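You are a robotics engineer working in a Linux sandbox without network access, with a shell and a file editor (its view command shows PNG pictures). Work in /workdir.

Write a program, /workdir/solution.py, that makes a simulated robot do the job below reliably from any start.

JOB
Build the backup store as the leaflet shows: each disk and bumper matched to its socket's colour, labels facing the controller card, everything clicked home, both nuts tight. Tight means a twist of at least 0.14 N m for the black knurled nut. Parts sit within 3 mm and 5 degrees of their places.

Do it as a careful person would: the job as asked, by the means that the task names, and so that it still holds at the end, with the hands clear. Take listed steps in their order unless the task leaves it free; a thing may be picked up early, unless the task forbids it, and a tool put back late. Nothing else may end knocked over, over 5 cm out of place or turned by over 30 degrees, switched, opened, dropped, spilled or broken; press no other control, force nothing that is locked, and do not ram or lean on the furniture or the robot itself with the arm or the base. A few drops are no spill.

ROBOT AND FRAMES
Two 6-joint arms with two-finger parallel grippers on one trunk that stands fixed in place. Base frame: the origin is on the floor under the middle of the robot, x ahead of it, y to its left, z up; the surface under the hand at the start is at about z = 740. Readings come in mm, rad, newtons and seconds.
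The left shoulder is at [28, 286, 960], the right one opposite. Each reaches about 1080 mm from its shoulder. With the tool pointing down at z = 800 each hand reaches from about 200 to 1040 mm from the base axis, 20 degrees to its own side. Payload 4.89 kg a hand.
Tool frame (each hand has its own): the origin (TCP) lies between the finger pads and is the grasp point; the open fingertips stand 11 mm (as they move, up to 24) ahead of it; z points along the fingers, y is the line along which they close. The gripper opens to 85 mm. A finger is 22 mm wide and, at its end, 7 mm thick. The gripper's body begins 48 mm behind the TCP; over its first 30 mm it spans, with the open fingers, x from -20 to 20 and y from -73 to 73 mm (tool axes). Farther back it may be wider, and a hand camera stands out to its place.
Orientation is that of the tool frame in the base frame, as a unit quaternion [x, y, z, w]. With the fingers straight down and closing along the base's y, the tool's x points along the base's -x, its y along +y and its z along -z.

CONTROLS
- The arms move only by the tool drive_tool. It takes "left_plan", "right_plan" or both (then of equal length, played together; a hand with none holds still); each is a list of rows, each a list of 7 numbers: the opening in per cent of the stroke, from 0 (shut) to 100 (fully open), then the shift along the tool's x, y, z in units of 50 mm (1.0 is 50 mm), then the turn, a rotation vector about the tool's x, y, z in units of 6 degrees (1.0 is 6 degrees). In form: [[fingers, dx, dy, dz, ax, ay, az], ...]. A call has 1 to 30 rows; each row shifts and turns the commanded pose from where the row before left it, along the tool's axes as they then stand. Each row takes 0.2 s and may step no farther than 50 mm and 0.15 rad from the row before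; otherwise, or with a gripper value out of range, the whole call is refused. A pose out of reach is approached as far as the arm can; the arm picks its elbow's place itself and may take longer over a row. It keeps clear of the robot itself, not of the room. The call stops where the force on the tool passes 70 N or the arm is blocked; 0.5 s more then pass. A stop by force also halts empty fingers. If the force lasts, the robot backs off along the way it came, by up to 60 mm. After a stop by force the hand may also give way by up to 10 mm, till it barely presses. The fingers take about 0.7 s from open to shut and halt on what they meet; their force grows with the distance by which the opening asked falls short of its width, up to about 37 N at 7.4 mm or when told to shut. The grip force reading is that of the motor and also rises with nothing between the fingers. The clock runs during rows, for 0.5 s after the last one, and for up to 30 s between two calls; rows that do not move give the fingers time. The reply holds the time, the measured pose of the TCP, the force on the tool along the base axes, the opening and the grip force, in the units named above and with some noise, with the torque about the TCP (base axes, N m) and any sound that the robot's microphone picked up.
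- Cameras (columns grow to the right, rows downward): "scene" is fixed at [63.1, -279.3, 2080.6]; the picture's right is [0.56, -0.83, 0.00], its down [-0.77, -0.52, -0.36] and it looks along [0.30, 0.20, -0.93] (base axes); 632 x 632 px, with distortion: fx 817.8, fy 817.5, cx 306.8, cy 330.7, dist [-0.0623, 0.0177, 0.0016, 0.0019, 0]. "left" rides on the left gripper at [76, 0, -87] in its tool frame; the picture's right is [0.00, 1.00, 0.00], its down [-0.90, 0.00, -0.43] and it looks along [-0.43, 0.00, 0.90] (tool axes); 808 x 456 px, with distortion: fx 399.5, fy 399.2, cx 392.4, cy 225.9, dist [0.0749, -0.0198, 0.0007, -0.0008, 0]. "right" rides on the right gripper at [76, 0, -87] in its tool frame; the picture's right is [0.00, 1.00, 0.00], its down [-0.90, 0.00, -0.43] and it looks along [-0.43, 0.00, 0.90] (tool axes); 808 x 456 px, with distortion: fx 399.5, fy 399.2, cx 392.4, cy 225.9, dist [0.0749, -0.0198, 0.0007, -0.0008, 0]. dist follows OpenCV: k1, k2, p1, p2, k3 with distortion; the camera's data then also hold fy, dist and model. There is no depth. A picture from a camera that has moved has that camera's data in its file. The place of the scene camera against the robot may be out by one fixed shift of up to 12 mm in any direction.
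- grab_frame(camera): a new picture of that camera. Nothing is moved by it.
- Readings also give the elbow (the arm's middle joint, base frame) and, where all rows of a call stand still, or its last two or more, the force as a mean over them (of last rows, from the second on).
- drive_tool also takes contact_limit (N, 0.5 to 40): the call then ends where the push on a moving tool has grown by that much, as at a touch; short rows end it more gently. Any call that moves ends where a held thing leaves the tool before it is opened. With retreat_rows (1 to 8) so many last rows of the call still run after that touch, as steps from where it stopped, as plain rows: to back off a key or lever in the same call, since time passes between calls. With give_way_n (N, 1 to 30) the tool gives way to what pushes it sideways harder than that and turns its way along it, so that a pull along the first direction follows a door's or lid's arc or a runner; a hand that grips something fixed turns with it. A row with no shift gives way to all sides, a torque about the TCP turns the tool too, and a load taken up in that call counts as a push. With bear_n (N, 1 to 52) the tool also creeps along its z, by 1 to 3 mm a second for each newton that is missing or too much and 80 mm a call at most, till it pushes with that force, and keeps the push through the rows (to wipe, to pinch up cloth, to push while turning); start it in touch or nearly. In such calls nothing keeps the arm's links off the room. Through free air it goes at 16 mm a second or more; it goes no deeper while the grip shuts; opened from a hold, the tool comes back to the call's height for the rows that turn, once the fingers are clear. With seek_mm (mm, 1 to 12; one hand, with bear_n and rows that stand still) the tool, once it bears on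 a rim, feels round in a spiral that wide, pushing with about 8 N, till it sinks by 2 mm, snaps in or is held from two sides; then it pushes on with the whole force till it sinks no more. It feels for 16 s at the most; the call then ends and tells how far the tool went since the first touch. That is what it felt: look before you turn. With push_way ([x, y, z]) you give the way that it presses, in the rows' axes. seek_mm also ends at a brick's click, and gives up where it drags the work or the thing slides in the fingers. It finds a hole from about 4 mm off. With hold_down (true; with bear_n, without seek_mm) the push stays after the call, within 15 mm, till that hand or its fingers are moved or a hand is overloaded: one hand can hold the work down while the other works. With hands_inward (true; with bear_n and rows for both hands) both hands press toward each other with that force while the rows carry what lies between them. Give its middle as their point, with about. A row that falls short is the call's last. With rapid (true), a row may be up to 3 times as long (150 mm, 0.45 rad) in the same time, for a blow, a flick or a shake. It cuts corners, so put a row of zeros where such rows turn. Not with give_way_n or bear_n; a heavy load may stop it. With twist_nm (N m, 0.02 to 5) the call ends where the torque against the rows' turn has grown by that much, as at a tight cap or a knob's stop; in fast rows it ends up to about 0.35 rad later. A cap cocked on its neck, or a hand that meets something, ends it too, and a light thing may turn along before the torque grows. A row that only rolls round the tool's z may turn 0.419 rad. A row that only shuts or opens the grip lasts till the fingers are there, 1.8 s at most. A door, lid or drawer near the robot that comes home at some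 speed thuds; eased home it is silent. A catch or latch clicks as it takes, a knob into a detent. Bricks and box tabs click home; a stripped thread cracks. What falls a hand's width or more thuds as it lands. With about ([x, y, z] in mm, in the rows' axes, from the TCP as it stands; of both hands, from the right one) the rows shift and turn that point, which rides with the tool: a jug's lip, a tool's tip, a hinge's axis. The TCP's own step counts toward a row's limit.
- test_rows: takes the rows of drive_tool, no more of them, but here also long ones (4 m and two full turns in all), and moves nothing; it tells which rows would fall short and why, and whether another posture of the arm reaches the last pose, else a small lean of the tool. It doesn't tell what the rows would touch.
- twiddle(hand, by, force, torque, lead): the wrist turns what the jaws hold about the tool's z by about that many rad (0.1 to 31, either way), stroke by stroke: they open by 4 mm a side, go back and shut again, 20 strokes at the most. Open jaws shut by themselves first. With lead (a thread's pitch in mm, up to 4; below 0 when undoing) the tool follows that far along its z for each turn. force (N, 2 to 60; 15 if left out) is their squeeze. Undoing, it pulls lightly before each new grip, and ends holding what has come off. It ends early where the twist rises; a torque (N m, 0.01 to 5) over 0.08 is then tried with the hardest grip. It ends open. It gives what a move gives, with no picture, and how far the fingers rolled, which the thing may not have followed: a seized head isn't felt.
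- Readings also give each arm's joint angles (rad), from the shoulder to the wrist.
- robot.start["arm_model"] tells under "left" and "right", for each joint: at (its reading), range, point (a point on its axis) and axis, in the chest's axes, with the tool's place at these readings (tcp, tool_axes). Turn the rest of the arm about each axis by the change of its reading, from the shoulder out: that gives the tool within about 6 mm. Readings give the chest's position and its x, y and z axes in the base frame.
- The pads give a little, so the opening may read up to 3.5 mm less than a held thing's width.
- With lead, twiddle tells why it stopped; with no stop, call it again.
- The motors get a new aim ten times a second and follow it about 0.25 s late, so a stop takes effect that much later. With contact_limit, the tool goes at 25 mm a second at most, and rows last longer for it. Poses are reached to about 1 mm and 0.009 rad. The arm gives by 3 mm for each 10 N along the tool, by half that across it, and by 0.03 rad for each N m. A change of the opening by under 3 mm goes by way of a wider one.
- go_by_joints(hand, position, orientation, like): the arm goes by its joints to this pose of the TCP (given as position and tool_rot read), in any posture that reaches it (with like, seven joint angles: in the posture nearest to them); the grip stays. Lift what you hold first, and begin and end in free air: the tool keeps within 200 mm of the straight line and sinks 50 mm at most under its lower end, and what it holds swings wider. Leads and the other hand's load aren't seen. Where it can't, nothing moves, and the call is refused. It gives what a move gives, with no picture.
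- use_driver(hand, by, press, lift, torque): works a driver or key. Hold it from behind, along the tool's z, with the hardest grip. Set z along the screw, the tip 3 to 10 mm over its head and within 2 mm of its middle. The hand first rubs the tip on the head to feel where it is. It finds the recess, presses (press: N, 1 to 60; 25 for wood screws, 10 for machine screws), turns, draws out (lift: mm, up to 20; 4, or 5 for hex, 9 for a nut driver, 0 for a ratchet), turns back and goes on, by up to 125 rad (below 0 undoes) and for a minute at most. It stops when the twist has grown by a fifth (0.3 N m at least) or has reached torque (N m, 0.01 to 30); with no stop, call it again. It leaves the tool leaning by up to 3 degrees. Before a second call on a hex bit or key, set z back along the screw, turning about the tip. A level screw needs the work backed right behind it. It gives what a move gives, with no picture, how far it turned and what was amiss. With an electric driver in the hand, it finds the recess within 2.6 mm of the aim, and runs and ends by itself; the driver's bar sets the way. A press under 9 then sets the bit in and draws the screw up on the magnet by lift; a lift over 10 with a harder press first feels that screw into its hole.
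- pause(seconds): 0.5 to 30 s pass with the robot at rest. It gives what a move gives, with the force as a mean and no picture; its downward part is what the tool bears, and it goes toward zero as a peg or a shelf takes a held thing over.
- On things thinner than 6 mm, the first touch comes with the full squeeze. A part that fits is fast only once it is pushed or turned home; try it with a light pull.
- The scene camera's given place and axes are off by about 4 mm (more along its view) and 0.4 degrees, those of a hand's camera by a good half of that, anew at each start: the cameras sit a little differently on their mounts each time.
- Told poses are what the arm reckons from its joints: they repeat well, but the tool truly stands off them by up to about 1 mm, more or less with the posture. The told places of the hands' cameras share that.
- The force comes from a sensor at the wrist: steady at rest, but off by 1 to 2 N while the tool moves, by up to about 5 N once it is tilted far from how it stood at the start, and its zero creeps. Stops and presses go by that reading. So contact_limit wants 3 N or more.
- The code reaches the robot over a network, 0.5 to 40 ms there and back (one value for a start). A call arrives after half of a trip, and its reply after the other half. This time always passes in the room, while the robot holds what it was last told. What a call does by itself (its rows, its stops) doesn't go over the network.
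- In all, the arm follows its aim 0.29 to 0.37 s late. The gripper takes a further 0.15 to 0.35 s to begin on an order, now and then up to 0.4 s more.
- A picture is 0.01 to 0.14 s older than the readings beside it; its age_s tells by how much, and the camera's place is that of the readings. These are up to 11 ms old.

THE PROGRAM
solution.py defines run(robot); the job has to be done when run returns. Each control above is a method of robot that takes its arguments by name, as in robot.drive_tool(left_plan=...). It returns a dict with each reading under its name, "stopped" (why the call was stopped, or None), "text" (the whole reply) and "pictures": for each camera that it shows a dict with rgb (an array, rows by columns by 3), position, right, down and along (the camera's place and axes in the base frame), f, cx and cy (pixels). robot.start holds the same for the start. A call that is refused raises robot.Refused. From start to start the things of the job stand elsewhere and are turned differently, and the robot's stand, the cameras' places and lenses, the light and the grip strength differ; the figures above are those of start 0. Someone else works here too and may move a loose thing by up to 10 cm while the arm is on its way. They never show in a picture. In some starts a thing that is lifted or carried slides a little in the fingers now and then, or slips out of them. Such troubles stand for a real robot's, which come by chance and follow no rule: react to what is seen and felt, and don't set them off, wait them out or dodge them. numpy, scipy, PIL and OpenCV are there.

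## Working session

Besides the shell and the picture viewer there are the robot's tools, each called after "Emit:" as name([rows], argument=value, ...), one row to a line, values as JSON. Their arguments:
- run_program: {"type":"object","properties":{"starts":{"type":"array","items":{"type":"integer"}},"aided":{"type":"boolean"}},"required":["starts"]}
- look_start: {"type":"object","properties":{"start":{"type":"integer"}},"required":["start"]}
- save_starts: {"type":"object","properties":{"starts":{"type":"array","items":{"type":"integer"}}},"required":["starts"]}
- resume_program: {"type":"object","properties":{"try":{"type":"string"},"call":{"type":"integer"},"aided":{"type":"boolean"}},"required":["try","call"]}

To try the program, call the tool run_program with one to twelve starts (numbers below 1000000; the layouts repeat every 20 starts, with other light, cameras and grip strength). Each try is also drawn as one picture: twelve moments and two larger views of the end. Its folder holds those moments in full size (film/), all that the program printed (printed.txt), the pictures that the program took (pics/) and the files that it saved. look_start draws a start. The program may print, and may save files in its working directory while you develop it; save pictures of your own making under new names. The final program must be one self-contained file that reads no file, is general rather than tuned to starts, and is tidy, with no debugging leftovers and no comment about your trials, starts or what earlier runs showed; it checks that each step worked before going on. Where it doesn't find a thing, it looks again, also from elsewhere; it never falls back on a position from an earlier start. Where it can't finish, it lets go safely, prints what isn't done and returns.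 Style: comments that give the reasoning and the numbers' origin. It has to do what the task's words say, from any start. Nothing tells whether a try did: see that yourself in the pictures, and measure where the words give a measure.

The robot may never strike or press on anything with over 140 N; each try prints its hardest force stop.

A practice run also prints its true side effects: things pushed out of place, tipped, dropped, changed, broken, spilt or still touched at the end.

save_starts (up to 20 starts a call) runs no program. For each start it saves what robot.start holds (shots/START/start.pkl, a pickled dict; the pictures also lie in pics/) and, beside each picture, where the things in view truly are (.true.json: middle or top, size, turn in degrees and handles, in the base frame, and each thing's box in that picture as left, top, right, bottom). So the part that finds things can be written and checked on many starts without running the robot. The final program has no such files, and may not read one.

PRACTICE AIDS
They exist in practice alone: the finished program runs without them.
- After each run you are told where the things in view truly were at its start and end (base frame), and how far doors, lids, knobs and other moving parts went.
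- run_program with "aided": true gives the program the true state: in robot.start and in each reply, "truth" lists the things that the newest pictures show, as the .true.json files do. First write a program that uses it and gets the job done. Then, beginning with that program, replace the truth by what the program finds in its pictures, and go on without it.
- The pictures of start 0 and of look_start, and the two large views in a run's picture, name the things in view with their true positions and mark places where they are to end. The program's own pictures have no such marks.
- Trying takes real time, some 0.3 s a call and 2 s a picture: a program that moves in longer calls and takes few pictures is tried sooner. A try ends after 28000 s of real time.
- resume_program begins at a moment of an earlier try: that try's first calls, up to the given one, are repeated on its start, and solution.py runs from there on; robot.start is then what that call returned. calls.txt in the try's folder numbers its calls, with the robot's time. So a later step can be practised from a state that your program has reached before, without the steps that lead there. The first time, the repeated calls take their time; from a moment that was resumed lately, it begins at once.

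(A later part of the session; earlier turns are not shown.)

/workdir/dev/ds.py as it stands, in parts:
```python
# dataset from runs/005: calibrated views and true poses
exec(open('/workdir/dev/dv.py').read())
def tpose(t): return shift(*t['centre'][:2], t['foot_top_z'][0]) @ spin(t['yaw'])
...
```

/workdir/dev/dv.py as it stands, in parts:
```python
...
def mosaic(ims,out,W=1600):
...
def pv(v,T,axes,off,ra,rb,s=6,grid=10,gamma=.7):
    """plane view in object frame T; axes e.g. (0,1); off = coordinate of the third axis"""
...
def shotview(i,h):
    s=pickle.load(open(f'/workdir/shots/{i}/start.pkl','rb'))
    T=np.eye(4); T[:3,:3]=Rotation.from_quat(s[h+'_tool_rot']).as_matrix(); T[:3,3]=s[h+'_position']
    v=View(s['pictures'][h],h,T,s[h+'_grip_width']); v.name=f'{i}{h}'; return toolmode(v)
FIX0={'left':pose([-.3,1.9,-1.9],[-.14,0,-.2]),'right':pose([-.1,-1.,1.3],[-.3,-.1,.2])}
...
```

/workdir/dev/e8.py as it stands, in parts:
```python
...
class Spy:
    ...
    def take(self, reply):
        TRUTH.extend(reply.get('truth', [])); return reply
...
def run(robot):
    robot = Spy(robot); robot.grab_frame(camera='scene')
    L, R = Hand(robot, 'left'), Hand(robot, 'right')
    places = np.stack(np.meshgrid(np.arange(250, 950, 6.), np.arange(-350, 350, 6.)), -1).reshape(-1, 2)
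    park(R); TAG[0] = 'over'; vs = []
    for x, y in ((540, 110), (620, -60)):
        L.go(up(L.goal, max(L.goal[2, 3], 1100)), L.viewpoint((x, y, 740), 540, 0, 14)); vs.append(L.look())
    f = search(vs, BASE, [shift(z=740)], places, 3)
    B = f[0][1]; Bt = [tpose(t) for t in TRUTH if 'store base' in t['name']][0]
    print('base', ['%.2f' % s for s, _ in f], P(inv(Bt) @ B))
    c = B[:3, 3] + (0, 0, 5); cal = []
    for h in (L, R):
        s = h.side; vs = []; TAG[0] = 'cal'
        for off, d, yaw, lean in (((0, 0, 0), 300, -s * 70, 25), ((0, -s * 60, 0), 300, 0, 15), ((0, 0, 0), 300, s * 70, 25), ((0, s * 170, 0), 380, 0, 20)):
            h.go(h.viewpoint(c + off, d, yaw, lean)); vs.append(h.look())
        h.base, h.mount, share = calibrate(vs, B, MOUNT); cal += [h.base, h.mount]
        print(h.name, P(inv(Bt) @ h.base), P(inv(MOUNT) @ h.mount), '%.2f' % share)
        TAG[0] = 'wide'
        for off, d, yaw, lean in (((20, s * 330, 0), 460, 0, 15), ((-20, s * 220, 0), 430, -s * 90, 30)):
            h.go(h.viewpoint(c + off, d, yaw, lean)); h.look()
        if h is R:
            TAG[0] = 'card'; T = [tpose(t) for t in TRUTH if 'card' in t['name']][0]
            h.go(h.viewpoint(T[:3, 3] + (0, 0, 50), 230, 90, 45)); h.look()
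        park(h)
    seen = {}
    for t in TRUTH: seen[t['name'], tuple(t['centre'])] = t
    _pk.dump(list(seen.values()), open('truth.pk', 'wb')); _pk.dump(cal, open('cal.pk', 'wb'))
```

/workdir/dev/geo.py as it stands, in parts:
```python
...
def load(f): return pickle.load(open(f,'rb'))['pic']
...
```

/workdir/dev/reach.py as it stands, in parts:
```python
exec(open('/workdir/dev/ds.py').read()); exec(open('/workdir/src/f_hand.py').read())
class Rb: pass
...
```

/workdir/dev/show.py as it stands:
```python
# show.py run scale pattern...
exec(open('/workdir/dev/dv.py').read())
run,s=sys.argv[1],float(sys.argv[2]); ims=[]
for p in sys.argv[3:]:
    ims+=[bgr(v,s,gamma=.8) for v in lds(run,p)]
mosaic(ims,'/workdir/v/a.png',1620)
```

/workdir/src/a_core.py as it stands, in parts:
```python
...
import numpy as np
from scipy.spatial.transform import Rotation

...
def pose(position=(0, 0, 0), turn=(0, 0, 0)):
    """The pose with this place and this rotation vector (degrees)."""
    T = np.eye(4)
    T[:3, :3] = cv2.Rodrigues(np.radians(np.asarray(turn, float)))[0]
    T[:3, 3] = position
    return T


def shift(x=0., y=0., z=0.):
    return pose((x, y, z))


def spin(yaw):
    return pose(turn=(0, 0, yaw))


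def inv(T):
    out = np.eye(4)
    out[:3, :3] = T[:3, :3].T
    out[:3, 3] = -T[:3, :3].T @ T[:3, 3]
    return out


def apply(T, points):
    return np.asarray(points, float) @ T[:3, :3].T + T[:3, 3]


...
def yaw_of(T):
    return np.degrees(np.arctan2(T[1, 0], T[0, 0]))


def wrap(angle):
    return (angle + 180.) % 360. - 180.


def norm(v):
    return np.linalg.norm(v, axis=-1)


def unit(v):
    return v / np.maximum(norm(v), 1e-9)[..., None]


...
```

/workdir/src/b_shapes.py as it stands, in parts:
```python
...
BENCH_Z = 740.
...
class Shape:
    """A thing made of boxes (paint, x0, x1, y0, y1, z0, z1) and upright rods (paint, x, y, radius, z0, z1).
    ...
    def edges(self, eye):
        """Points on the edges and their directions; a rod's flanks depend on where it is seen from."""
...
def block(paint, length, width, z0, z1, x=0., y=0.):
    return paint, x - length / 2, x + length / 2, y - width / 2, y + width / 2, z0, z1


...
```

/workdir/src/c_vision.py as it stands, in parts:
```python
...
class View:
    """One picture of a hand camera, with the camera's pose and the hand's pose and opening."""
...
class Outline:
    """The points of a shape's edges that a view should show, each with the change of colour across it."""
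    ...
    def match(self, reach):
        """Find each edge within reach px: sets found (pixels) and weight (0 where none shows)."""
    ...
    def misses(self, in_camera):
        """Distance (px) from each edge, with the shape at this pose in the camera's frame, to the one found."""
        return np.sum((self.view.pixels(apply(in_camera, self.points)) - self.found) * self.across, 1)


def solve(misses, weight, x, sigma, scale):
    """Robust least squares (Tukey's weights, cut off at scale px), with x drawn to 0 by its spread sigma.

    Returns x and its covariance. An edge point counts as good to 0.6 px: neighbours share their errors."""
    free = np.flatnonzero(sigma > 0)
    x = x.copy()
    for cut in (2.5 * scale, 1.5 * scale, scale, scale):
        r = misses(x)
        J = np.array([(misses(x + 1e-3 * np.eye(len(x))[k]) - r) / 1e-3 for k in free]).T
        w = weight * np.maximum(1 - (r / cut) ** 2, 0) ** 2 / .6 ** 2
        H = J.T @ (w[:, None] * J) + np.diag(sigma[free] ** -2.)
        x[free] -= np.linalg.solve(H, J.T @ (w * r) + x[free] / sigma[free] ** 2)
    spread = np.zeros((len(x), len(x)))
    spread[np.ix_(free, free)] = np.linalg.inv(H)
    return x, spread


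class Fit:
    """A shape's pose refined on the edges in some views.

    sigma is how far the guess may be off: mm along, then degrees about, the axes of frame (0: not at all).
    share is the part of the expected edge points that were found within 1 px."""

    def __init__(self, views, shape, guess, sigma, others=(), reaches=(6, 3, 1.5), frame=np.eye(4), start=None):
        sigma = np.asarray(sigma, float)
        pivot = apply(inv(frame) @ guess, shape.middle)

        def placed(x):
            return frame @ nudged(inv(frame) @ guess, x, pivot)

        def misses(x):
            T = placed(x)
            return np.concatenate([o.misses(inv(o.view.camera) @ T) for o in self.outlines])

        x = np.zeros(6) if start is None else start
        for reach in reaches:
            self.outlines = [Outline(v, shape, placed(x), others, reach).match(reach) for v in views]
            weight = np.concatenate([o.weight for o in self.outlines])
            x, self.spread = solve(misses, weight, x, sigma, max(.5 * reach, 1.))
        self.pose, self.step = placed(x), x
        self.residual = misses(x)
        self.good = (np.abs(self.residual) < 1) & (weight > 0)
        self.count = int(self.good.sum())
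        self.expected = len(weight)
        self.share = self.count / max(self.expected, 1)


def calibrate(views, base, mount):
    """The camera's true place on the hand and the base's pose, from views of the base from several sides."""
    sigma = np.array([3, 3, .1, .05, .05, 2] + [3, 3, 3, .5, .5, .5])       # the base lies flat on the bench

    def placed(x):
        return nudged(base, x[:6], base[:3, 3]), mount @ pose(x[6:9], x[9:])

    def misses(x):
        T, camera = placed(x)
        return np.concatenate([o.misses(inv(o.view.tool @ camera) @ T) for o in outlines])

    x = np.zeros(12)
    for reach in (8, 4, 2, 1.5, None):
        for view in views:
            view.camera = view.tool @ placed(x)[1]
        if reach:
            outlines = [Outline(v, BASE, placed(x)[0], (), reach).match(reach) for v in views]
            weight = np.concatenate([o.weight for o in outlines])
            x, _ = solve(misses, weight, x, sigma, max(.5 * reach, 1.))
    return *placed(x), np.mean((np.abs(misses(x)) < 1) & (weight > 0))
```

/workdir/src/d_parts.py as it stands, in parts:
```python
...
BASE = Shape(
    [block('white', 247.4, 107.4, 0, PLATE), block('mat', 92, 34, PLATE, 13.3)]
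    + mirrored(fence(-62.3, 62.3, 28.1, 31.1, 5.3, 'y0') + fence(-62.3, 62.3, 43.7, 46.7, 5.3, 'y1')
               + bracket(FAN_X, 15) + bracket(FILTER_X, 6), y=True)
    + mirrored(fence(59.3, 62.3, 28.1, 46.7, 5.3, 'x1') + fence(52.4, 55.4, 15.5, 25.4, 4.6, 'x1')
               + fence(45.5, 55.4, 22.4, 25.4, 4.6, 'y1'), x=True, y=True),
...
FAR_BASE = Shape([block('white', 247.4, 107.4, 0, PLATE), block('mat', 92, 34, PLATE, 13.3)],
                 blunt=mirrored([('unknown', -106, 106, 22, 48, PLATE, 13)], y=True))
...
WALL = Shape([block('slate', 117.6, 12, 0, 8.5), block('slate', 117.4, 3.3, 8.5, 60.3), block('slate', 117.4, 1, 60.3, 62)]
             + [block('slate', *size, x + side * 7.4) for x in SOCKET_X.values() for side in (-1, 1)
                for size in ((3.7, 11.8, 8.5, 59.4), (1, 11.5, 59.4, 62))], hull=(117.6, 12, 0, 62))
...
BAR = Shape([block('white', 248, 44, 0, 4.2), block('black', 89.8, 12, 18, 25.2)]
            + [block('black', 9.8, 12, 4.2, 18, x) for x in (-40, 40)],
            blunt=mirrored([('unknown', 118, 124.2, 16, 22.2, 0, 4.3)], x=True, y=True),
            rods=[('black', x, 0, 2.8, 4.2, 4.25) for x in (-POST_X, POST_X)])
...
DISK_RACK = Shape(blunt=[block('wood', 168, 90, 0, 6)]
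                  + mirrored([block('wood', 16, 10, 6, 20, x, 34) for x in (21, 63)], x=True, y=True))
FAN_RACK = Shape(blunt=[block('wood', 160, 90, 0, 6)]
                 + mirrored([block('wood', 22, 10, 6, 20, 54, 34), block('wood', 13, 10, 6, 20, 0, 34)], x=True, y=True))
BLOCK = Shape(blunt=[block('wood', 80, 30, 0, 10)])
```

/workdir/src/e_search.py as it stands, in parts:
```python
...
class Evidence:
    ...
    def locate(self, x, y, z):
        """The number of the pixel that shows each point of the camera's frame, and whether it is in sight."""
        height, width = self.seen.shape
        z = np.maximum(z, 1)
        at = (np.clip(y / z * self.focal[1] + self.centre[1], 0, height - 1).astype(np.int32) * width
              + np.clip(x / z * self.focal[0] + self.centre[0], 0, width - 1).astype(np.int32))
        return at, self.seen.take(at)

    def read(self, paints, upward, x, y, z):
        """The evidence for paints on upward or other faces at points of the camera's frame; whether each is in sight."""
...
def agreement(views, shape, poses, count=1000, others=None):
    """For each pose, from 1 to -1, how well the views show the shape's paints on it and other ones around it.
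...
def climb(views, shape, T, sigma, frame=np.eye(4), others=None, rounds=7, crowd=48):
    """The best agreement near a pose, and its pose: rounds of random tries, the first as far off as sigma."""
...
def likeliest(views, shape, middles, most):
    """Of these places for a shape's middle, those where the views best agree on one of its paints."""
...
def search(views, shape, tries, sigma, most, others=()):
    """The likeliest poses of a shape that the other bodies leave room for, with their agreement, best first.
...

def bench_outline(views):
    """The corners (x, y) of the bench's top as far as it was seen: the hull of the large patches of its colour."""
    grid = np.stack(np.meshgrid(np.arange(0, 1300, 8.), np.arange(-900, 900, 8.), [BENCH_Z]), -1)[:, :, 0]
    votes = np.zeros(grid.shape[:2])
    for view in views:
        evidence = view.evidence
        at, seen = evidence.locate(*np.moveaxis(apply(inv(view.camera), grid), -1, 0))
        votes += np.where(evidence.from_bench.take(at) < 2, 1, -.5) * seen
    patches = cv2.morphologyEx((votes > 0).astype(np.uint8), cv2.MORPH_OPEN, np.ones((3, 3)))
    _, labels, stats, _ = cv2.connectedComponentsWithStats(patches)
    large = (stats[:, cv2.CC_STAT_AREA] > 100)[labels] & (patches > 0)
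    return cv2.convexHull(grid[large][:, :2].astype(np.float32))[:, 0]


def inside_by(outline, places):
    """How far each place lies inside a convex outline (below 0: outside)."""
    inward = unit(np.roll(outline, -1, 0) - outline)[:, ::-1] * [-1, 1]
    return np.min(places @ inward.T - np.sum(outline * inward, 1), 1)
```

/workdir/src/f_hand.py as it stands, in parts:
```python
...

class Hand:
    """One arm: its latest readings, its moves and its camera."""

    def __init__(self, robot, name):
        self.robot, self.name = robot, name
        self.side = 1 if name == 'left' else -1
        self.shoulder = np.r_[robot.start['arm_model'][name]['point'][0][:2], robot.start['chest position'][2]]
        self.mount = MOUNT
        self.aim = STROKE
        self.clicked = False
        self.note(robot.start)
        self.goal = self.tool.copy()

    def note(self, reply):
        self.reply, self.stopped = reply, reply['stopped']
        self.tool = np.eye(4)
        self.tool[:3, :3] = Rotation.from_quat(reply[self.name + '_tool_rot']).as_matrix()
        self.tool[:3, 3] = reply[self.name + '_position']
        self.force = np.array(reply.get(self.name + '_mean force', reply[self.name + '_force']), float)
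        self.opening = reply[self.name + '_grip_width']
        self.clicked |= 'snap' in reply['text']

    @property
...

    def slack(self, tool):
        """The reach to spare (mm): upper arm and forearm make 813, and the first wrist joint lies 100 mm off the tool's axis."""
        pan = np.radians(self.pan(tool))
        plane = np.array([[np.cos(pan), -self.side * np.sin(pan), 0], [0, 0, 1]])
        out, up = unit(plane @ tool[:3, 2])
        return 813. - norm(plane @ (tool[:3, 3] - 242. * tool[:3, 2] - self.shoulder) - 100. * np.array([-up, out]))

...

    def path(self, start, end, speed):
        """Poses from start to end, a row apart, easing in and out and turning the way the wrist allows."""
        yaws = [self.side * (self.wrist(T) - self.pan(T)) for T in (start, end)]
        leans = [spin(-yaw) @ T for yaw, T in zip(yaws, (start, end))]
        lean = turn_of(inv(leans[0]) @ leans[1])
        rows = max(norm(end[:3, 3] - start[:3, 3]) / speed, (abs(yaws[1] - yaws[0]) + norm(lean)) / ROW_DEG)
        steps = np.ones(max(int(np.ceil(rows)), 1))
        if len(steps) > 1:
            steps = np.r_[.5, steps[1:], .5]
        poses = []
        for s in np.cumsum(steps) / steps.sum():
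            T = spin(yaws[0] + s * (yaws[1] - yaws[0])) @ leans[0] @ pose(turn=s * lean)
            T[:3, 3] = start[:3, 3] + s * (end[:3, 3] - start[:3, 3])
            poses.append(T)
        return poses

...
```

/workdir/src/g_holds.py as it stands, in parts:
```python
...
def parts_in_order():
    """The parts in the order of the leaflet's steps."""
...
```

```bash
cd /workdir; for k in 1 2 3 4 5 6 7 10; do echo "-- $k"; grep -E 'LOST|MOVED|left the tool|thud|^\{' runs/008_start$k/log.txt | cut -c1-230; done; echo; awk '/^==/{n=$0} /true (shut|up|hover)/{print n, $0}' runs/008_start6/log.txt | awk '{k=$2" "$3; printf "%s\n",$0}' | cut -c1-90 | paste - - - | sed 's/== [a-z ]*true//2g' | cut -c1-200
```

```text
-- 1
 238 r 458.7,-349.7,850.9 h89 e-4.5,0.7,-13.3/-0.6,0.1,0.5 F-3,0,10 M0.03,0.10,-0.03 w17.9 q23 stopped in row 3 (right hand): the held thing left the tool; the commanded pose is now the measured one
LOST filter 0.0
{'name': 'white dust filter', 'centre': [467.0, -345.0, 790.0], 'size': [6.0, 70.0, 88.0], 'yaw': -91.0, 'tilt': 0, 'foot_top_z': [746.0, 834.0]}
{'name': 'white dust filter', 'centre': [467.0, -345.0, 790.0], 'size': [6.0, 70.0, 88.0], 'yaw': -91.0, 'tilt': 0, 'foot_top_z': [746.0, 834.0]}
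-- 2
-- 3
LOST green bumper 0.0
{'name': 'green bumper', 'centre': [443.0, -493.0, 747.0], 'size': [15.0, 76.0, 14.0], 'yaw': 94.0, 'tilt': 0, 'foot_top_z': [740.0, 754.0]}
{'name': 'green bumper', 'centre': [443.0, -493.0, 747.0], 'size': [15.0, 76.0, 14.0], 'yaw': 94.0, 'tilt': 0, 'foot_top_z': [740.0, 754.0]}
MOVED late nut (314.57,114.63,740.00 / 0.00,0.00,-90.00) (624.00,40.00,740.00 / 0.00,0.00,179.00)
MOVED nut (625.31,39.94,740.00 / 0.00,0.00,-90.00) (455.00,123.00,875.00 / -0.00,-0.00,-123.00)
LOST nut 12.5
{'name': 'black knurled nut', 'centre': [430.0, -64.0, 1010.0], 'size': [22.0, 22.0, 17.0], 'yaw': -159.0, 'tilt': 72, 'foot_top_z': [993.0, 1027.0]}
{'name': 'black knurled nut', 'centre': [430.0, -64.0, 1010.0], 'size': [22.0, 22.0, 17.0], 'yaw': -159.0, 'tilt': 72, 'foot_top_z': [993.0, 1027.0]}
 883 r 402.3,-479.5,1131.3 h0 e2.3,0.5,1.3/0.1,-0.2,-0.2 F-0,1,-0 M-0.20,-0.04,-0.02 w85.1 q0 heard: thud | stops so far: 1, the hardest at 70 N
-- 4
-- 5
LOST wall 0.0
{'name': 'grooved wall', 'centre': [567.0, 227.0, 771.0], 'size': [118.0, 12.0, 62.0], 'yaw': -77.0, 'tilt': 0, 'foot_top_z': [740.0, 802.0]}
{'name': 'grooved wall', 'centre': [567.0, 227.0, 771.0], 'size': [118.0, 12.0, 62.0], 'yaw': -77.0, 'tilt': 0, 'foot_top_z': [740.0, 802.0]}
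LOST wall 0.0
{'name': 'grooved wall', 'centre': [523.0, 205.0, 746.0], 'size': [118.0, 12.0, 62.0], 'yaw': -80.0, 'tilt': 90, 'foot_top_z': [740.0, 752.0]}
{'name': 'grooved wall', 'centre': [523.0, 205.0, 746.0], 'size': [118.0, 12.0, 62.0], 'yaw': -80.0, 'tilt': 90, 'foot_top_z': [740.0, 752.0]}
 162 r 644.8,-185.9,819.0 h89 e-8.9,0.4,-16.1/-0.6,-0.2,0.2 F-2,0,7 M0.00,0.09,-0.04 w30.4 q11 stopped in row 4 (right hand): the held thing left the tool; the commanded pose is now the measured one
 164 r 646.8,-186.4,835.6 h89 e-8.9,1.0,-194.3/-0.7,-0.3,0.2 F1,-1,0 M0.17,0.12,-0.02 w30.4 q10 stopped in row 3 (right hand): the held thing left the tool; the commanded pose is now the measured one
LOST fan 30.4
{'name': 'case fan', 'centre': [680.0, -188.0, 781.0], 'size': [15.0, 70.0, 70.0], 'yaw': -93.0, 'tilt': 0, 'foot_top_z': [746.0, 816.0]}
{'name': 'case fan', 'centre': [680.0, -188.0, 781.0], 'size': [15.0, 70.0, 70.0], 'yaw': -93.0, 'tilt': 0, 'foot_top_z': [746.0, 816.0]}
MOVED filter (652.00,-240.00,746.00 / -0.00,-0.00,-91.00) (677.00,-241.00,746.00 / -0.00,-0.00,-94.00)
MOVED card (651.05,-295.00,746.00 / -0.00,-0.00,-91.00) (674.00,-299.00,746.00 / -0.00,-0.00,-93.00)
 276 l 668.8,232.6,840.7 h-85 e-38.8,-0.1,1.9/-0.6,0.1,-0.4 F-3,1,7 M-0.09,0.06,0.03 w46.1 q8 stopped in row 1 (left hand): the held thing left the tool; the commanded pose is now the measured one
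 278 l 668.8,232.8,855.7 h-85 e-0.9,-0.2,-8.5/0.2,0.0,0.2 F-4,0,4 M-0.12,0.10,0.01 w26.8 q13 stopped in row 5 (left hand): the held thing left the tool; the commanded pose is now the measured one
 279 l 672.4,234.7,875.0 h-84 e2.0,1.9,-155.0/0.2,0.1,0.1 F1,1,-1 M-0.16,0.14,0.01 w12.8 q16 stopped in row 3 (left hand): the held thing left the tool; the commanded pose is now the measured one
LOST yellow disk 12.8
{'name': 'yellow banded hard disk', 'centre': [693.0, 234.0, 796.0], 'size': [10.0, 70.0, 100.0], 'yaw': -80.0, 'tilt': 0, 'foot_top_z': [746.0, 846.0]}
{'name': 'yellow banded hard disk', 'centre': [693.0, 234.0, 796.0], 'size': [10.0, 70.0, 100.0], 'yaw': -80.0, 'tilt': 0, 'foot_top_z': [746.0, 846.0]}
MOVED blue disk (661.00,317.00,746.00 / 0.00,0.00,-84.00) (677.00,317.00,746.00 / 0.00,0.00,-79.00)
MOVED green disk (674.00,192.00,746.00 / 0.00,0.00,-84.00) (701.00,193.00,746.00 / 0.00,0.00,-79.00)
MOVED red disk (666.00,276.00,746.00 / 0.00,0.00,-84.00) (684.00,275.00,746.00 / 0.00,0.00,-79.00)
LOST yellow bumper 0.0
{'name': 'yellow bumper', 'centre': [525.0, -237.0, 747.0], 'size': [15.0, 76.0, 14.0], 'yaw': -95.0, 'tilt': 0, 'foot_top_z': [740.0, 754.0]}
{'name': 'yellow bumper', 'centre': [525.0, -237.0, 747.0], 'size': [15.0, 76.0, 14.0], 'yaw': -95.0, 'tilt': 0, 'foot_top_z': [740.0, 754.0]}
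-- 6
 76 l 538.9,-11.2,1030.7 h-5 e-9.9,2.7,0.7/-0.1,0.2,-1.2 F-0,-0,-0 M0.02,-0.02,0.01 w0.0 q9 heard: thud | stopped in row 6 (left hand): the held thing left the tool; the commanded pose is now the measured one
LOST backplane 0.0
{'name': 'drive backplane', 'centre': [609.0, 8.0, 760.0], 'size': [104.0, 44.0, 9.0], 'yaw': 180.0, 'tilt': 17, 'foot_top_z': [740.0, 780.0]}
{'name': 'drive backplane', 'centre': [609.0, 8.0, 760.0], 'size': [104.0, 44.0, 9.0], 'yaw': 180.0, 'tilt': 17, 'foot_top_z': [740.0, 780.0]}
 340 l 597.5,220.9,1024.8 h-118 e-1.1,-0.4,-5.2/-0.0,0.3,0.2 F0,-0,0 M0.00,0.04,0.02 w0.0 q24 stopped in row 6 (left hand): the held thing left the tool; the commanded pose is now the measured one
LOST yellow disk 0.0
{'name': 'yellow banded hard disk', 'centre': [600.0, 222.0, 796.0], 'size': [10.0, 70.0, 100.0], 'yaw': -118.0, 'tilt': 0, 'foot_top_z': [746.0, 846.0]}
{'name': 'yellow banded hard disk', 'centre': [600.0, 222.0, 796.0], 'size': [10.0, 70.0, 100.0], 'yaw': -118.0, 'tilt': 0, 'foot_top_z': [746.0, 846.0]}
 630 r 587.9,-68.3,1029.1 h-82 e52.9,-56.7,-0.4/-0.3,-0.3,-14.6 F-1,-0,0 M0.02,-0.11,0.02 w0.0 q22 heard: thud | stopped in row 9 (right hand): the held thing left the tool; the commanded pose is now the measured one
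LOST green bumper 0.0
{'name': 'green bumper', 'centre': [781.0, -352.0, 748.0], 'size': [15.0, 76.0, 14.0], 'yaw': -47.0, 'tilt': 90, 'foot_top_z': [740.0, 755.0]}
{'name': 'green bumper', 'centre': [781.0, -352.0, 748.0], 'size': [15.0, 76.0, 14.0], 'yaw': -47.0, 'tilt': 90, 'foot_top_z': [740.0, 755.0]}
MOVED bar (682.00,-36.00,740.00 / -0.00,-0.00,-103.00) (691.00,-38.00,740.00 / -0.00,-0.00,-106.00)
-- 7
MOVED late yellow bumper (382.00,-391.00,740.00 / 0.00,0.00,34.00) (441.00,-407.00,740.00 / 0.00,0.00,36.00)
-- 10
LOST nut 0.0
{'name': 'black knurled nut', 'centre': [329.0, 206.0, 748.0], 'size': [22.0, 22.0, 17.0], 'yaw': -80.0, 'tilt': 0, 'foot_top_z': [740.0, 757.0]}

== backplane   true shut [ 1.3  0.2 -0.3] dyaw -0 tilt 0 w 37.2	 up [0.9 0.2 0.3] dyaw 0 tilt 0 w 36.8	 shut [ 0.2 -0.   0. ] dyaw -0 tilt 0 w 12.0
== wall   true up [ 0.4 -0.5 -0. ] dyaw 0 tilt 1 w 12.0	 hover [ 1.3 -0.5  0.3] dyaw 1 tilt 2 w 11.6	 shut [ 0.5 -0.5 -0. ] dyaw -0 tilt 0 w 12.0
== wall   true up [ 0.4 -0.7  0.4] dyaw -0 tilt 1 w 12.0	 hover [ 0.5 -0.1 -0.6] dyaw -0 tilt 0 w 12.0	 shut [-0.2  0.3 -0. ] dyaw 0 tilt 0 w 70.0
== fan   true up [-0.6  0.6 -0.3] dyaw 0 tilt 0 w 70.0	 hover [-0.   0.4 -0.2] dyaw 0 tilt 0 w 70.0	 shut [ 0.6  0.3 -0. ] dyaw -0 tilt 0 w 23.9
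== filter   true up [-0.2  0.   0.6] dyaw 0 tilt 1 w 23.9	 hover [ 0.   0.1 -0.3] dyaw -0 tilt 0 w 23.9	 shut [ 0.3  0.5 -0. ] dyaw -0 tilt 1 w 56.0
== card   true up [-0.3  0.6 -0. ] dyaw -0 tilt 1 w 56.0	 hover [-0.4  0.6 -0.5] dyaw 0 tilt 1 w 56.0	 shut [ 1.7  0.5 -0. ] dyaw 0 tilt 0 w 70.0
== yellow disk   true up [   2.7    1.1 -180.6] dyaw 0 tilt 0 w 0.0	 shut [ 0.2  1.  -0. ] dyaw -0 tilt 0 w 70.0	 up [-0.   0.4  0.4] dyaw -1 tilt 1 w 70.0
== blue disk   true hover [ 0.6  0.1 -0.5] dyaw 0 tilt 0 w 70.0	 shut [ 1.4  0.8 -0. ] dyaw 0 tilt 0 w 70.0	 up [ 1.2  0.8 -0.4] dyaw -0 tilt 1 w 70.0
== green disk   true hover [ 1.1  0.9 -0.1] dyaw -0 tilt 0 w 70.0	 shut [1.2 0.9 0. ] dyaw 0 tilt 0 w 70.0	 up [  0.7   1.3 -12. ] dyaw -0 tilt 1 w 70.0
== red disk   true hover [  1.1   0.7 -12.1] dyaw -0 tilt 0 w 70.0	 shut [-0.6 -0.4 -0. ] dyaw -0 tilt 0 w 76.0	 up [0.3 0.  0.4] dyaw -0 tilt 0 w 76.0
== yellow bumper   true hover [ 0.3 -0.7 -0.3] dyaw -0 tilt 0 w 76.0	 shut [-0.1 -0.4 -0. ] dyaw -0 tilt 0 w 76.0	 up [ 0.2 -0.   0.5] dyaw -1 tilt 1 w 76.0
== blue bumper   true hover [ 0.1 -0.1 -0.3] dyaw -0 tilt 0 w 76.0	 shut [-0.3 -0.1  0. ] dyaw 0 tilt 0 w 76.0	 up [-0.3 -0.3  0.1] dyaw -0 tilt 1 w 76.0
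== red bumper   true shut [ 0.5 -0.8 -0. ] dyaw 0 tilt 0 w 76.0	 up [ 0.8  0.1 -0.4] dyaw -0 tilt 0 w 76.0	 hover [ 0.2 -1.1  0.3] dyaw -0 tilt 0 w 76.0
== bar   true shut [ 0.2  0.4 -0. ] dyaw 0 tilt 0 w 11.6	 up [ 0.4  0.5 -0.4] dyaw -1 tilt 1 w 11.6	 hover [0.7 0.2 0.3] dyaw -0 tilt 0 w 11.6
```

```bash
cd /workdir; for r in 007_start0 008_start{1,2,3,4,5,6,7,10}; do echo "-- $r"; awk '/^==/{printf "%s:", substr($2,1,3) substr($3,1,1)} /^   foot .* of/{printf "%.0f", $2-$4; t=$4} /seek foot/{printf ">%.0f", $3-t} /^seated|twiddle foot/{printf " "} END{print ""}' runs/$r/log.txt; done; python3 dev/show.py 007_start0 .66 '*bar_hover' '*bar_done' '*nut_hover' '*wall_hover' | tail -1
```

```text
-- 007_start0
bac:1 wal:4>-0 wal:-0 fan:-0 fil:-0 car:9>-0 yeld:1 blud:1 gred:1 redd:1 yelb:1 blub:1 greb:1 redb:1 bar:-0 
-- 008_start1
bac:0 wal:5>0 wal:5>0 fan:12>-1 fil:car:2 yeld:48>0 blud:0 gred:51>49 redd:49>-1 yelb:7>1 blub:13>13 greb:4 redb:4 bar:16>8 nut:3   nut:7>6   
-- 008_start2
bac:-0 wal:6>0 wal:0 fan:12>0 fil:14>-2 car:9>0 yeld:0 blud:0 gred:-0 redd:-0 yelb:0 blub:-0 greb:-0 redb:-1 bar:-0 nut:3   nut:3   
-- 008_start3
bac:-0 wal:0 wal:0 fan:0 fil:-0 car:9>0 yeld:-0 blud:0 gred:0 redd:0 yelb:-0 blub:0 greb:redb:0 bar:-0 nut:nut:-4   nut:nut:
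-- 008_start4
bac:0 wal:0 wal:0 fan:0 fil:6>4 car:9>-0 yeld:0 blud:-0 gred:0 redd:0 yelb:2 blub:3 greb:-0 redb:-0 bar:0 nut:-4   nut:-4   
-- 008_start5
bac:0 wal:wal:fan:fil:fil:-0 car:car:9>0 yeld:blud:blud:0 gred:gred:-0 redd:redd:0 yelb:blub:2 greb:4 redb:2 bar:0 nut:-4   nut:-4   
-- 008_start6
bac:wal:13>2 wal:5>0 fan:-0 fil:0 car:9>-0 yeld:blud:5>0 gred:-1 redd:17>16 yelb:-8 blub:6>-2 greb:redb:4>2 bar:bar:-0 nut:1   nut:-6   
-- 008_start7
bac:-0 wal:0 wal:5>0 fan:0 fil:0 car:9>0 yeld:0 blud:0 gred:0 redd:0 yelb:yelb:0 blub:2 greb:0 redb:-0 bar:-0 nut:-4   nut:-4   
-- 008_start10
bac:3 wal:5>0 wal:-0 fan:0 fil:-0 car:7>0 yeld:0 blud:0 gred:0 redd:0 yelb:-0 blub:-0 greb:-0 redb:0 bar:-0 nut:-4   nut:
```

View /workdir/v/a.png

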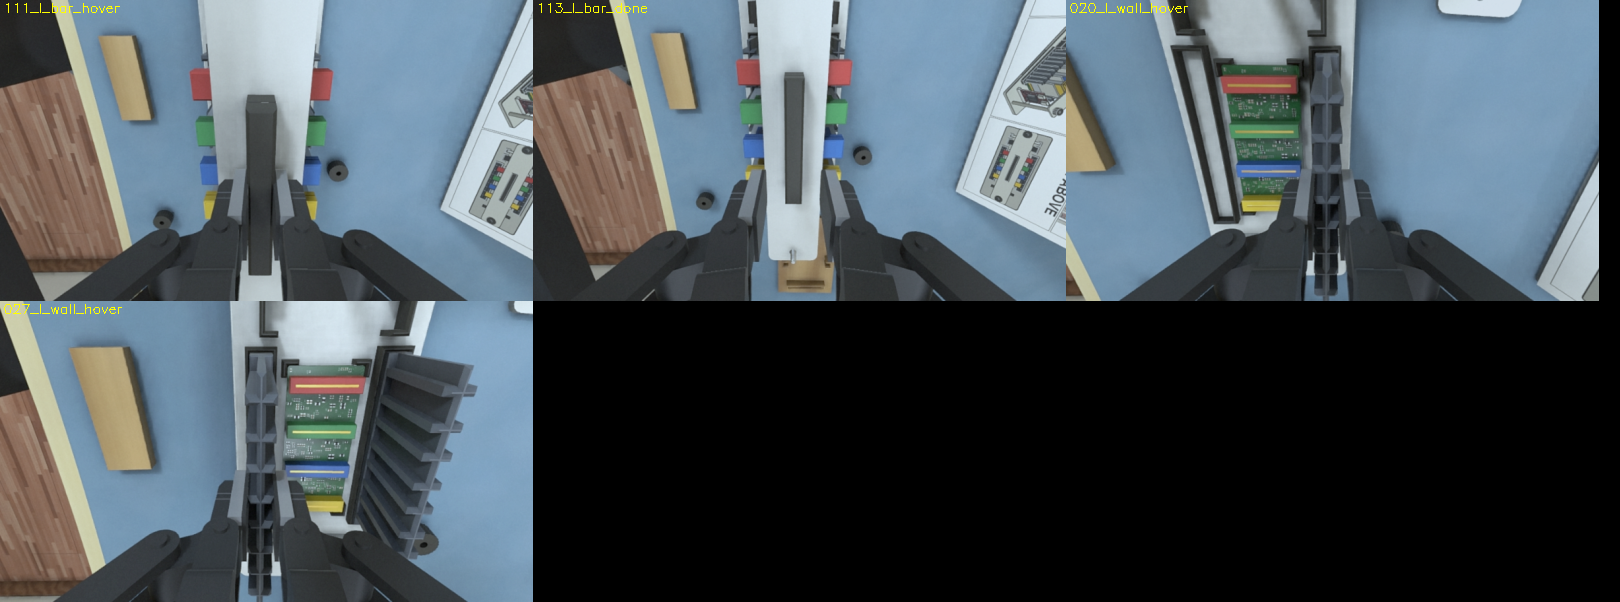

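```bash
cd /workdir; python3 - <<'E'
import pickle,numpy as np
np.set_printoptions(precision=2,suppress=True)
s=pickle.load(open('shots/0/start.pkl','rb'))
for h in ('left','right'):
    m=s['arm_model'][h]
    for k in m: print(h,k,np.array(m[k]).round(2).tolist())
E
python3 - <<'E'
import cv2,numpy as np,pickle,json,glob
exec(open('/workdir/dev/dv.py').read())
ims=[]
for i in range(20):
    s=pickle.load(open(f'/workdir/shots/{i}/start.pkl','rb')); v=View(s['pictures']['scene'])
    t=json.load(open(glob.glob(f'/workdir/shots/{i}/pics/*scene.true.json')[0])); t=t['things'] if isinstance(t,dict) else t
    b=[q for q in t if 'store base' in q['name']]
    if not b: continue
    B=shift(*b[0]['centre'][:2],740)
    im=pv(v,B,(1,0),0,(-500,500),(-250,420),s=.32,grid=100,gamma=1)[:,:]
    cv2.putText(im,str(i),(290,200),0,.5,(0,0,255)); ims.append(im)
mosaic(ims,'/workdir/v/a.png')
E
```

```text
left at [0.24, 0.12, 0.0, 1.78, 1.9, 1.57, 0.24]
left range [[-2.97, 2.97], [-1.66, 1.95], [0.0, 0.0], [0.03, 2.86], [-1.15, 4.76], [-2.97, 2.97], [-3.05, 3.05]]
left point [[60.0, 420.0, 0.0], [27.8, 285.8, 0.0], [27.8, 285.8, 0.0], [105.9, 401.8, 422.2], [467.1, 315.1, 297.0], [437.5, 191.6, 297.0], [534.8, 168.2, 197.1]]
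left axis [[0.0, 0.0, -1.0], [0.23, 0.97, 0.0], [0.0, 0.0, 0.0], [0.23, 0.97, 0.0], [-0.23, -0.97, 0.0], [0.97, -0.23, 0.0], [-0.0, 0.0, 1.0]]Traceback (most recent call last):
  File "<stdin>", line 6, in <module>
numpy._core._exceptions._UFuncOutputCastingError: Cannot cast ufunc 'multiply' output from dtype('float64') to dtype('bool') with casting rule 'same_kind'
```

View /workdir/v/a.png

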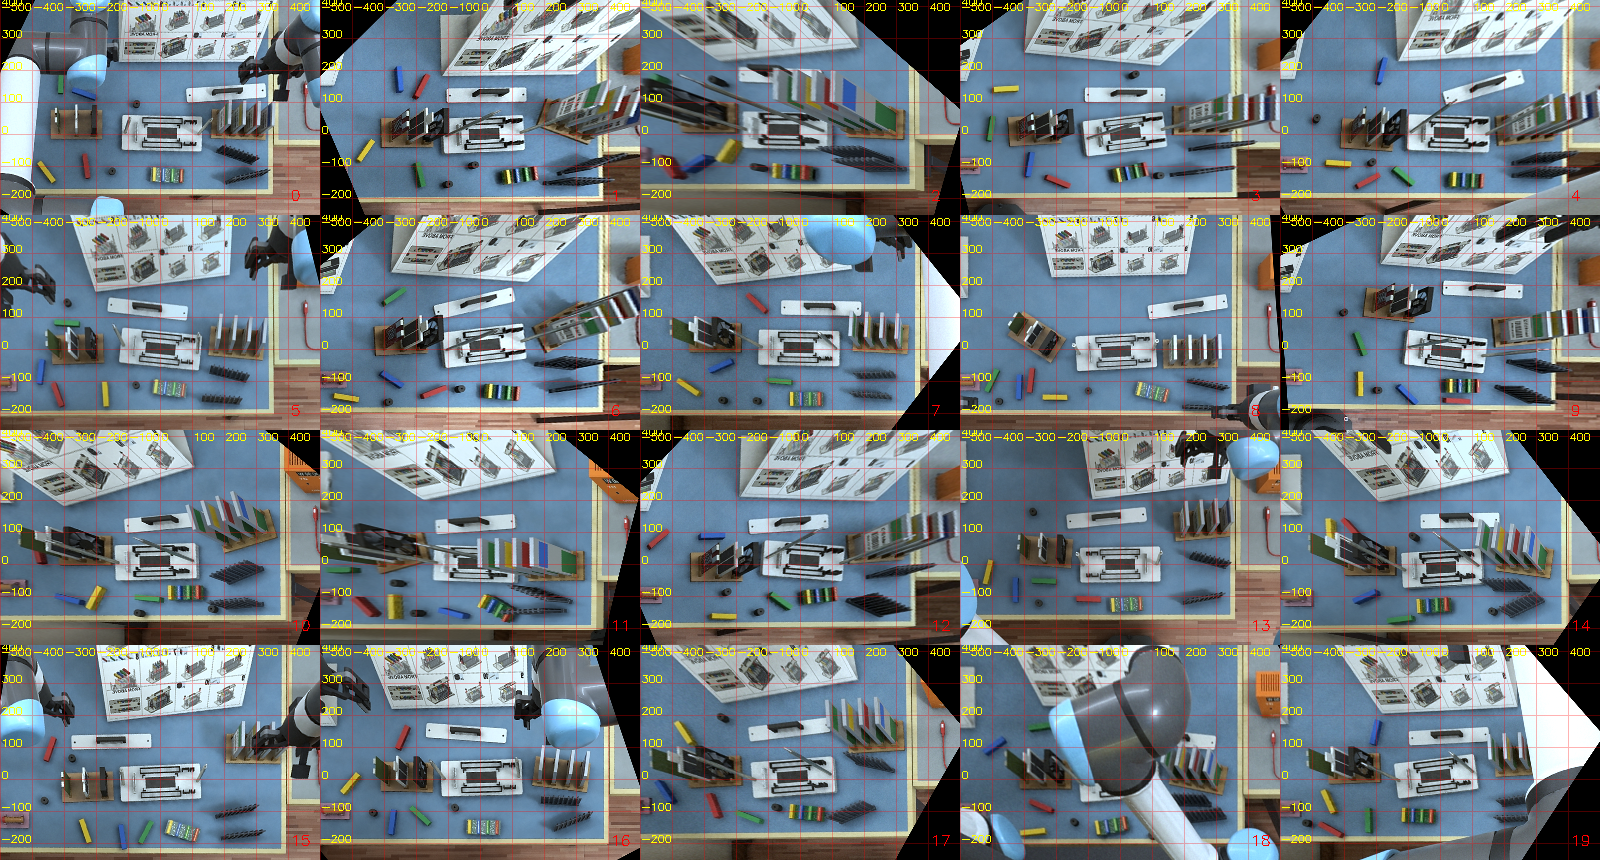

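```bash
cd /workdir; cp -r src src_old2; python3 - <<'E'
import re
def sub(f,a,b,n=1):
    s=open(f).read(); assert s.count(a)>=1,(f,a); open(f,'w').write(s.replace(a,b) if n==0 else s.replace(a,b,n))
# core
sub('src/a_core.py','''def wrap(angle):''','''def tilt_of(T):
    return np.degrees(np.arccos(np.clip(T[2, 2], -1, 1)))


def raised(T, z):
    """T at another height."""
    return shift(z=z - T[2, 3]) @ T


def wrap(angle):''')
# Fit with riders
sub('src/c_vision.py','''    share is the part of the expected edge points that were found within 1 px."""

    def __init__(self, views, shape, guess, sigma, others=(), reaches=(6, 3, 1.5), frame=np.eye(4), start=None):
        sigma = np.asarray(sigma, float)
        pivot = apply(inv(frame) @ guess, shape.middle)
''','''    riders are further shapes, with their poses in the shape's frame, that move with it.
    share is the part of the expected edge points that were found within 1 px."""

    def __init__(self, views, shape, guess, sigma, others=(), reaches=(6, 3, 1.5), frame=np.eye(4), riders=()):
        sigma = np.asarray(sigma, float)
        pivot = apply(inv(frame) @ guess, shape.middle)
        members = [(shape, np.eye(4))] + list(riders)
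''')
sub('src/c_vision.py','''            return np.concatenate([o.misses(inv(o.view.camera) @ T) for o in self.outlines])

        x = np.zeros(6) if start is None else start
        for reach in reaches:
            self.outlines = [Outline(v, shape, placed(x), others, reach).match(reach) for v in views]
            weight = np.concatenate([o.weight for o in self.outlines])
            x, self.spread = solve(misses, weight, x, sigma, max(.5 * reach, 1.))
        self.pose, self.step = placed(x), x
        self.residual = misses(x)
        self.good = (np.abs(self.residual) < 1) & (weight > 0)
        self.count = int(self.good.sum())
        self.expected = len(weight)
        self.share = self.count / max(self.expected, 1)
''','''            return np.concatenate([o.misses(inv(o.view.camera) @ T @ S) for o, S in self.outlines])

        x = np.zeros(6)
        for reach in reaches:
            bodies = [(member, placed(x) @ S) for member, S in members]
            self.outlines = [(Outline(v, *bodies[k], bodies[:k] + bodies[k + 1:] + list(others), reach).match(reach), S)
                             for v in views for k, (_, S) in enumerate(members)]
            weight = np.concatenate([o.weight for o, _ in self.outlines])
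            x = solve(misses, weight, x, sigma, max(.5 * reach, 1.))
        self.pose, self.expected = placed(x), len(weight)
        self.share = np.sum((np.abs(misses(x)) < 1) & (weight > 0)) / (self.expected + 10)      # few edges prove little
''')
sub('src/c_vision.py','''    Returns x and its covariance. An edge point counts as good to 0.6 px: neighbours share their errors."""''','''    An edge point counts as good to 0.6 px: neighbours share their errors."""''')
sub('src/c_vision.py','''    spread = np.zeros((len(x), len(x)))
    spread[np.ix_(free, free)] = np.linalg.inv(H)
    return x, spread
''','''    return x
''')
sub('src/c_vision.py','x, _ = solve(','x = solve(')
# bench outline
s=open('src/e_search.py').read(); i=s.index('def bench_outline'); j=s.index('def inside_by')
s=s[:i]+'''def bare_bench(views):
    """The places (x, y), 8 mm apart, that lie in large patches of the bench's colour."""
    grid = np.stack(np.meshgrid(np.arange(0, 1300, 8.), np.arange(-900, 900, 8.), [BENCH_Z]), -1)[:, :, 0]
    votes = np.zeros(grid.shape[:2])
    for view in views:
        evidence = view.evidence
        at, seen = evidence.locate(*np.moveaxis(apply(inv(view.camera), grid), -1, 0))
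        votes += np.where(evidence.from_bench.take(at) < 2, 1, -.5) * seen
    patches = cv2.morphologyEx((votes > 0).astype(np.uint8), cv2.MORPH_OPEN, np.ones((3, 3)))
    _, labels, stats, _ = cv2.connectedComponentsWithStats(patches)
    return grid[(stats[:, cv2.CC_STAT_AREA] > 100)[labels] & (patches > 0)][:, :2]


'''+s[j:]
open('src/e_search.py','w').write(s)
# arm
s=open('src/f_hand.py').read(); i=s.index('    def slack'); j=s.index('    def path')
s=s[:i]+'''    def joints(self, tool):
        """Where the three wrist joints lie for this pose, from the tool inward (lengths from arm_model)."""
        pan = np.radians(self.pan(tool))
        outward = np.array([np.sin(pan), self.side * np.cos(pan), 0])
        last = tool[:3, 3] - 242. * tool[:3, 2]
        middle = last + 100. * self.side * unit(np.cross(outward, tool[:3, 2]))
        return np.array([last, middle, middle + 127. * outward])

    def slack(self, tool):
        """The reach to spare (mm): upper arm and forearm make 813."""
        return 813. - norm(self.joints(tool)[2] - self.shoulder)

    def wrist(self, tool):
        """The last joint's angle for this pose."""
        last, middle, _ = self.joints(tool)
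        x, y, _ = (middle - last) @ tool[:3, :3]
        return self.side * np.degrees(np.arctan2(y, x))

'''+s[j:]
open('src/f_hand.py','w').write(s)
sub('src/f_hand.py','''    def __init__(self, robot, name):''','''    def __init__(self, robot, name):''')
sub('src/f_hand.py','''class Hand:
''','''def lean_of(tool):
    return 180. - tilt_of(tool)


class Hand:
''')
sub('src/f_hand.py','''        self.clicked |= 'snap' in reply['text']
''','''        self.clicked = 'snap' in reply['text'] or self.clicked and 'heard: pop' not in reply['text']
''')
sub('src/d_parts.py','''BLOCK = Shape(blunt=[block('wood', 80, 30, 0, 10)])''','''BLOCK = Shape(blunt=[block('wood', 80, 30, 0, 10)])

# The room that the leaflet takes, from its face backward: it is 440 mm wide and stands up to 110 mm to either side.
LEAFLET = Shape(blunt=[block('paper', 200, 660, -100, 320, 100)])''')
E
cat > src/h_scene.py <<'E'


# ------------------------------------------------------------------ what is where

UPRIGHT, TUMBLED = (2.5, 2.5, 0, 0, 0, 4), (3, 3, 3, 8, 8, 8)       # how far the tries of a search lie apart
SHOWS = .95                 # a part counts as seen from this measure on; look-alikes stay under about 1
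STANCES = [pose(turn=turn) for turn in ((0, 0, 0), (0, 90, 0), (0, -90, 0), (90, 0, 0), (-90, 0, 0), (180, 0, 0))]


def grid_around(centre, radius, step):
    places = np.stack(np.meshgrid(*[np.arange(-radius, radius + 1, step)] * 2), -1).reshape(-1, 2)
    return places[norm(places) <= radius] + centre[:2]


def standing(shape, stance, height=0.):
    """The pose in which a shape, turned so, rests at this height with the middle of its hull over the origin."""
    return shift(*-apply(stance, shape.hull.mean(0))[:2],
                 BENCH_Z + height - apply(stance, shape.corners)[:, 2].min()) @ stance


def levelled(T, z):
    return shift(*T[:2, 3], z) @ spin(yaw_of(T))


def lying_tries(views, shape, rest, places):
    """What search has to try for a shape that rests in this way at one of the places."""
    step = 15 if np.ptp(shape.bounds, axis=0).max() < 90 else 10
    middles = np.c_[places, np.full(len(places), apply(rest, shape.hull.mean(0))[2])]
    return (np.array([(spin(yaw) @ rest)[:3, :3] for yaw in range(0, 360, step)]),
            likeliest(views, shape, middles, 15000))


def judged(views, shape, T, sigma, others, frame=np.eye(4)):
    """A pose refined on the edges, and before it how well the shape shows there.

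    That is the agreement of the colours plus the share of the edges found: over 1.2 for a part in plain sight."""
    fit = Fit(views, shape, T, sigma, others, (4, 2, 1.5), frame)
    return agreement(views, shape, fit.pose[None], 1000, others)[0] + fit.share, fit.pose


def best(candidates):
    return max(candidates, key=lambda candidate: candidate[0], default=(-1., None))


class Scene:
    """What is known of the bench: its outline, the leaflet, the base, the stands and the parts."""

    def __init__(self):
        self.parts = parts_in_order()
        self.outline, self.base, self.stands, self.leaflet = None, None, [], []

    def place(self, part):
        return self.base @ part.seat if part.seated else part.pose

    def bodies(self, without=None):
        return [(BASE, self.base)] + self.stands + [(part.shape, self.place(part)) for part in self.parts
                                                    if part is not without and self.place(part) is not None]

    def find_base(self, views):
        places = grid_around(np.array([600., 0.]), 450, 8.)
        score, T = best(search(views, FAR_BASE, [lying_tries(views, FAR_BASE, shift(z=BENCH_Z), places)], UPRIGHT, 4))
        if score > .5:
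            self.base = T
        return score > .5

    def follow_base(self, views, load=()):
        """Refit the base with what is seated on it: it lies loose and creeps. Returns the share of its edges found.

        The walls only hide things here: their dark ribs give poor edges."""
        riders = [part for part in self.parts if part.seated and part.shape is not WALL]
        others = [(part.shape, self.place(part)) for part in self.parts
                  if part not in riders and self.place(part) is not None]
        fit = Fit(views, BASE, levelled(self.base, BENCH_Z), (1.2, 1.2, .4, .03, .03, .4), others + list(load),
                  riders=[(part.shape, part.seat) for part in riders])
        if fit.share > .4:
            self.base = fit.pose
        return fit.share

    def map_bench(self, views):
        """The bench's outline, and the leaflet: its foot is where the bare bench ends behind the base."""
        bare = bare_bench(views)
        self.outline = cv2.convexHull(bare.astype(np.float32))[:, 0]
        y = np.unique(bare[np.abs(bare[:, 1] - self.base[1, 3]) < 130, 1])
        slope, x = theilslopes([bare[bare[:, 1] == row, 0].max() for row in y], y - self.base[1, 3], method='joint')[:2]
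        foot = shift(x, self.base[1, 3], BENCH_Z) @ spin(-np.degrees(np.arctan(slope)))
        self.leaflet = [(LEAFLET, foot @ pose(turn=(0, 25, 0)))]            # it leans back by some 30 degrees

    def either_way(self, views, part, T, lead=0.):
        """T, or T turned end for end if the views favour that by more than lead."""
        both = [T, T @ spin(180)]
        scores = [agreement(views, part.shape, S[None], 2000, self.bodies(part))[0] for S in both]
        return both[int(len(part.turns) == 1 and scores[1] > scores[0] + lead)]

    def measure(self, views, part, T, sigma, shape=None):
        """Refine a part's pose by its colours, then by its edges. Returns how well it shows and the pose."""
        others, shape = self.bodies(part), shape or part.shape
        return judged(views, shape, climb(views, shape, T, sigma, others=others)[1], np.maximum(sigma, .3), others)

    def free(self, places, part, margin):
        """Those of the places that lie on the bench and under no other known thing."""
        keep = inside_by(self.outline, places) > -25            # the bench has a rim of another colour
        for shape, T in self.bodies(part):
            if shape not in dict(self.stands) or not part.stand:
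                own = apply(inv(T), np.c_[places, np.full(len(places), apply(T, shape.middle)[2])])
                keep &= ~np.all((own > shape.bounds[0] - margin) & (own < shape.bounds[1] + margin), 1)
        return places[keep]

    def find(self, part, views, centre, radius):
        """Search the views for a part that stands as at the start, within radius of the centre. True if found."""
        part.pose, shape = None, part.waiting
        places = self.free(grid_around(centre, radius, 8. if shape is BAR else 4.), part, 3)
        tries = [lying_tries(views, shape, standing(shape, STANCES[0], part.stand), places)]
        found = search(views, shape, tries, UPRIGHT, 8, self.bodies(part))
        shows, T = best([self.measure(views, part, T, (1, 1, .3, 1, 1, 1), shape)
                         for score, T in found[:5] if score > found[0][0] - .25])
        if shows > SHOWS:
            part.pose = T
        return part.pose is not None

    def find_all(self, views):
        """Search for every part that is not known yet; the plainest first, which rule out places for the rest."""
        sought = [part for part in self.parts if self.place(part) is None]
        for kind in ('backplane', 'disk', 'filter', 'fan', 'bar', 'bumper', 'wall', 'card', 'nut'):
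            some = [part for part in sought if part.name.endswith(kind)]
            found = [self.find(part, views, self.base[:3, 3], 620) for part in some]
            stand = dict(disk=DISK_RACK, filter=FAN_RACK, backplane=BLOCK).get(kind)
            if stand and found and all(found) and stand not in dict(self.stands):
                middle = np.mean([part.pose[:2, 3] for part in some], 0)
                self.stands.append((stand, shift(*middle, BENCH_Z) @ spin(yaw_of(some[0].pose))))
        for part in sought:
            if part.pose is not None:
                part.pose = self.either_way(views, part, part.pose)
E
sed -i 's/^from scipy.spatial.transform import Rotation/from scipy.spatial.transform import Rotation\nfrom scipy.stats import theilslopes/' src/a_core.py
sed -i 's/\[a-f\]/[a-i]/' dev/mk.sh; sed -i 's/\[a-h\]/[a-i]/' dev/dv.py; cat dev/s3.py; python3 -c "import scipy; print(scipy.__version__)"
```

```text
exec(open('/workdir/dev/ds.py').read())
import time
for run in RUNS9[int(sys.argv[1])::2]:
    vs,things,tr=load9(run); t0=time.time(); sc=Scene()
    ov=[v for v in lds(run,'*over*')]; sc.find_base(ov); Bt=[t[2] for t in things if t[0]=='base'][0]; e=inv(Bt)@sc.base
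    vs=[v for v in vs if 'card' not in v.name and 'over' not in v.name]
    sc.base=pickle.load(open(f'runs/{run}/cal.pk','rb'))[0]; sc.outline=bench_outline(vs); sc.find_all(vs); out=[]
    for p in sc.parts:
        if p.pose is None: out.append(p.name+' NONE'); continue
        Ts=[t[2] for t in things if t[0]==p.name.replace('bar','top bar')]
        sh=sorted(p.shown,key=lambda s:-s[0]); far=[s[0] for s in sh if norm(s[1][:2,3]-p.pose[:2,3])>25]
        r='%s %.2f'%(p.name[:2]+p.name[-1],sh[0][0])+('/%.2f'%far[0] if far else '')
        if Ts:
            d,a=min((norm(T[:2,3]-p.pose[:2,3]),min(abs(wrap(yaw_of(T)+t-yaw_of(p.pose))) for t in p.turns)) for T in Ts)
            if d>2 or a>3: r+=' ERR(%.0f,%.0f)'%(d,a)
        out.append(r)
    print(run[9:],'%.0fs base %s %.0f'%(time.time()-t0,['%.2f'%f[0] for f in sc.base_found],norm(e[:2,3])),' '.join(out))
    pickle.dump((sc.base,sc.outline,[(p.name,p.pose) for p in sc.parts]),open(f'runs/{run}/scene.pk','wb'))
1.16.1
```

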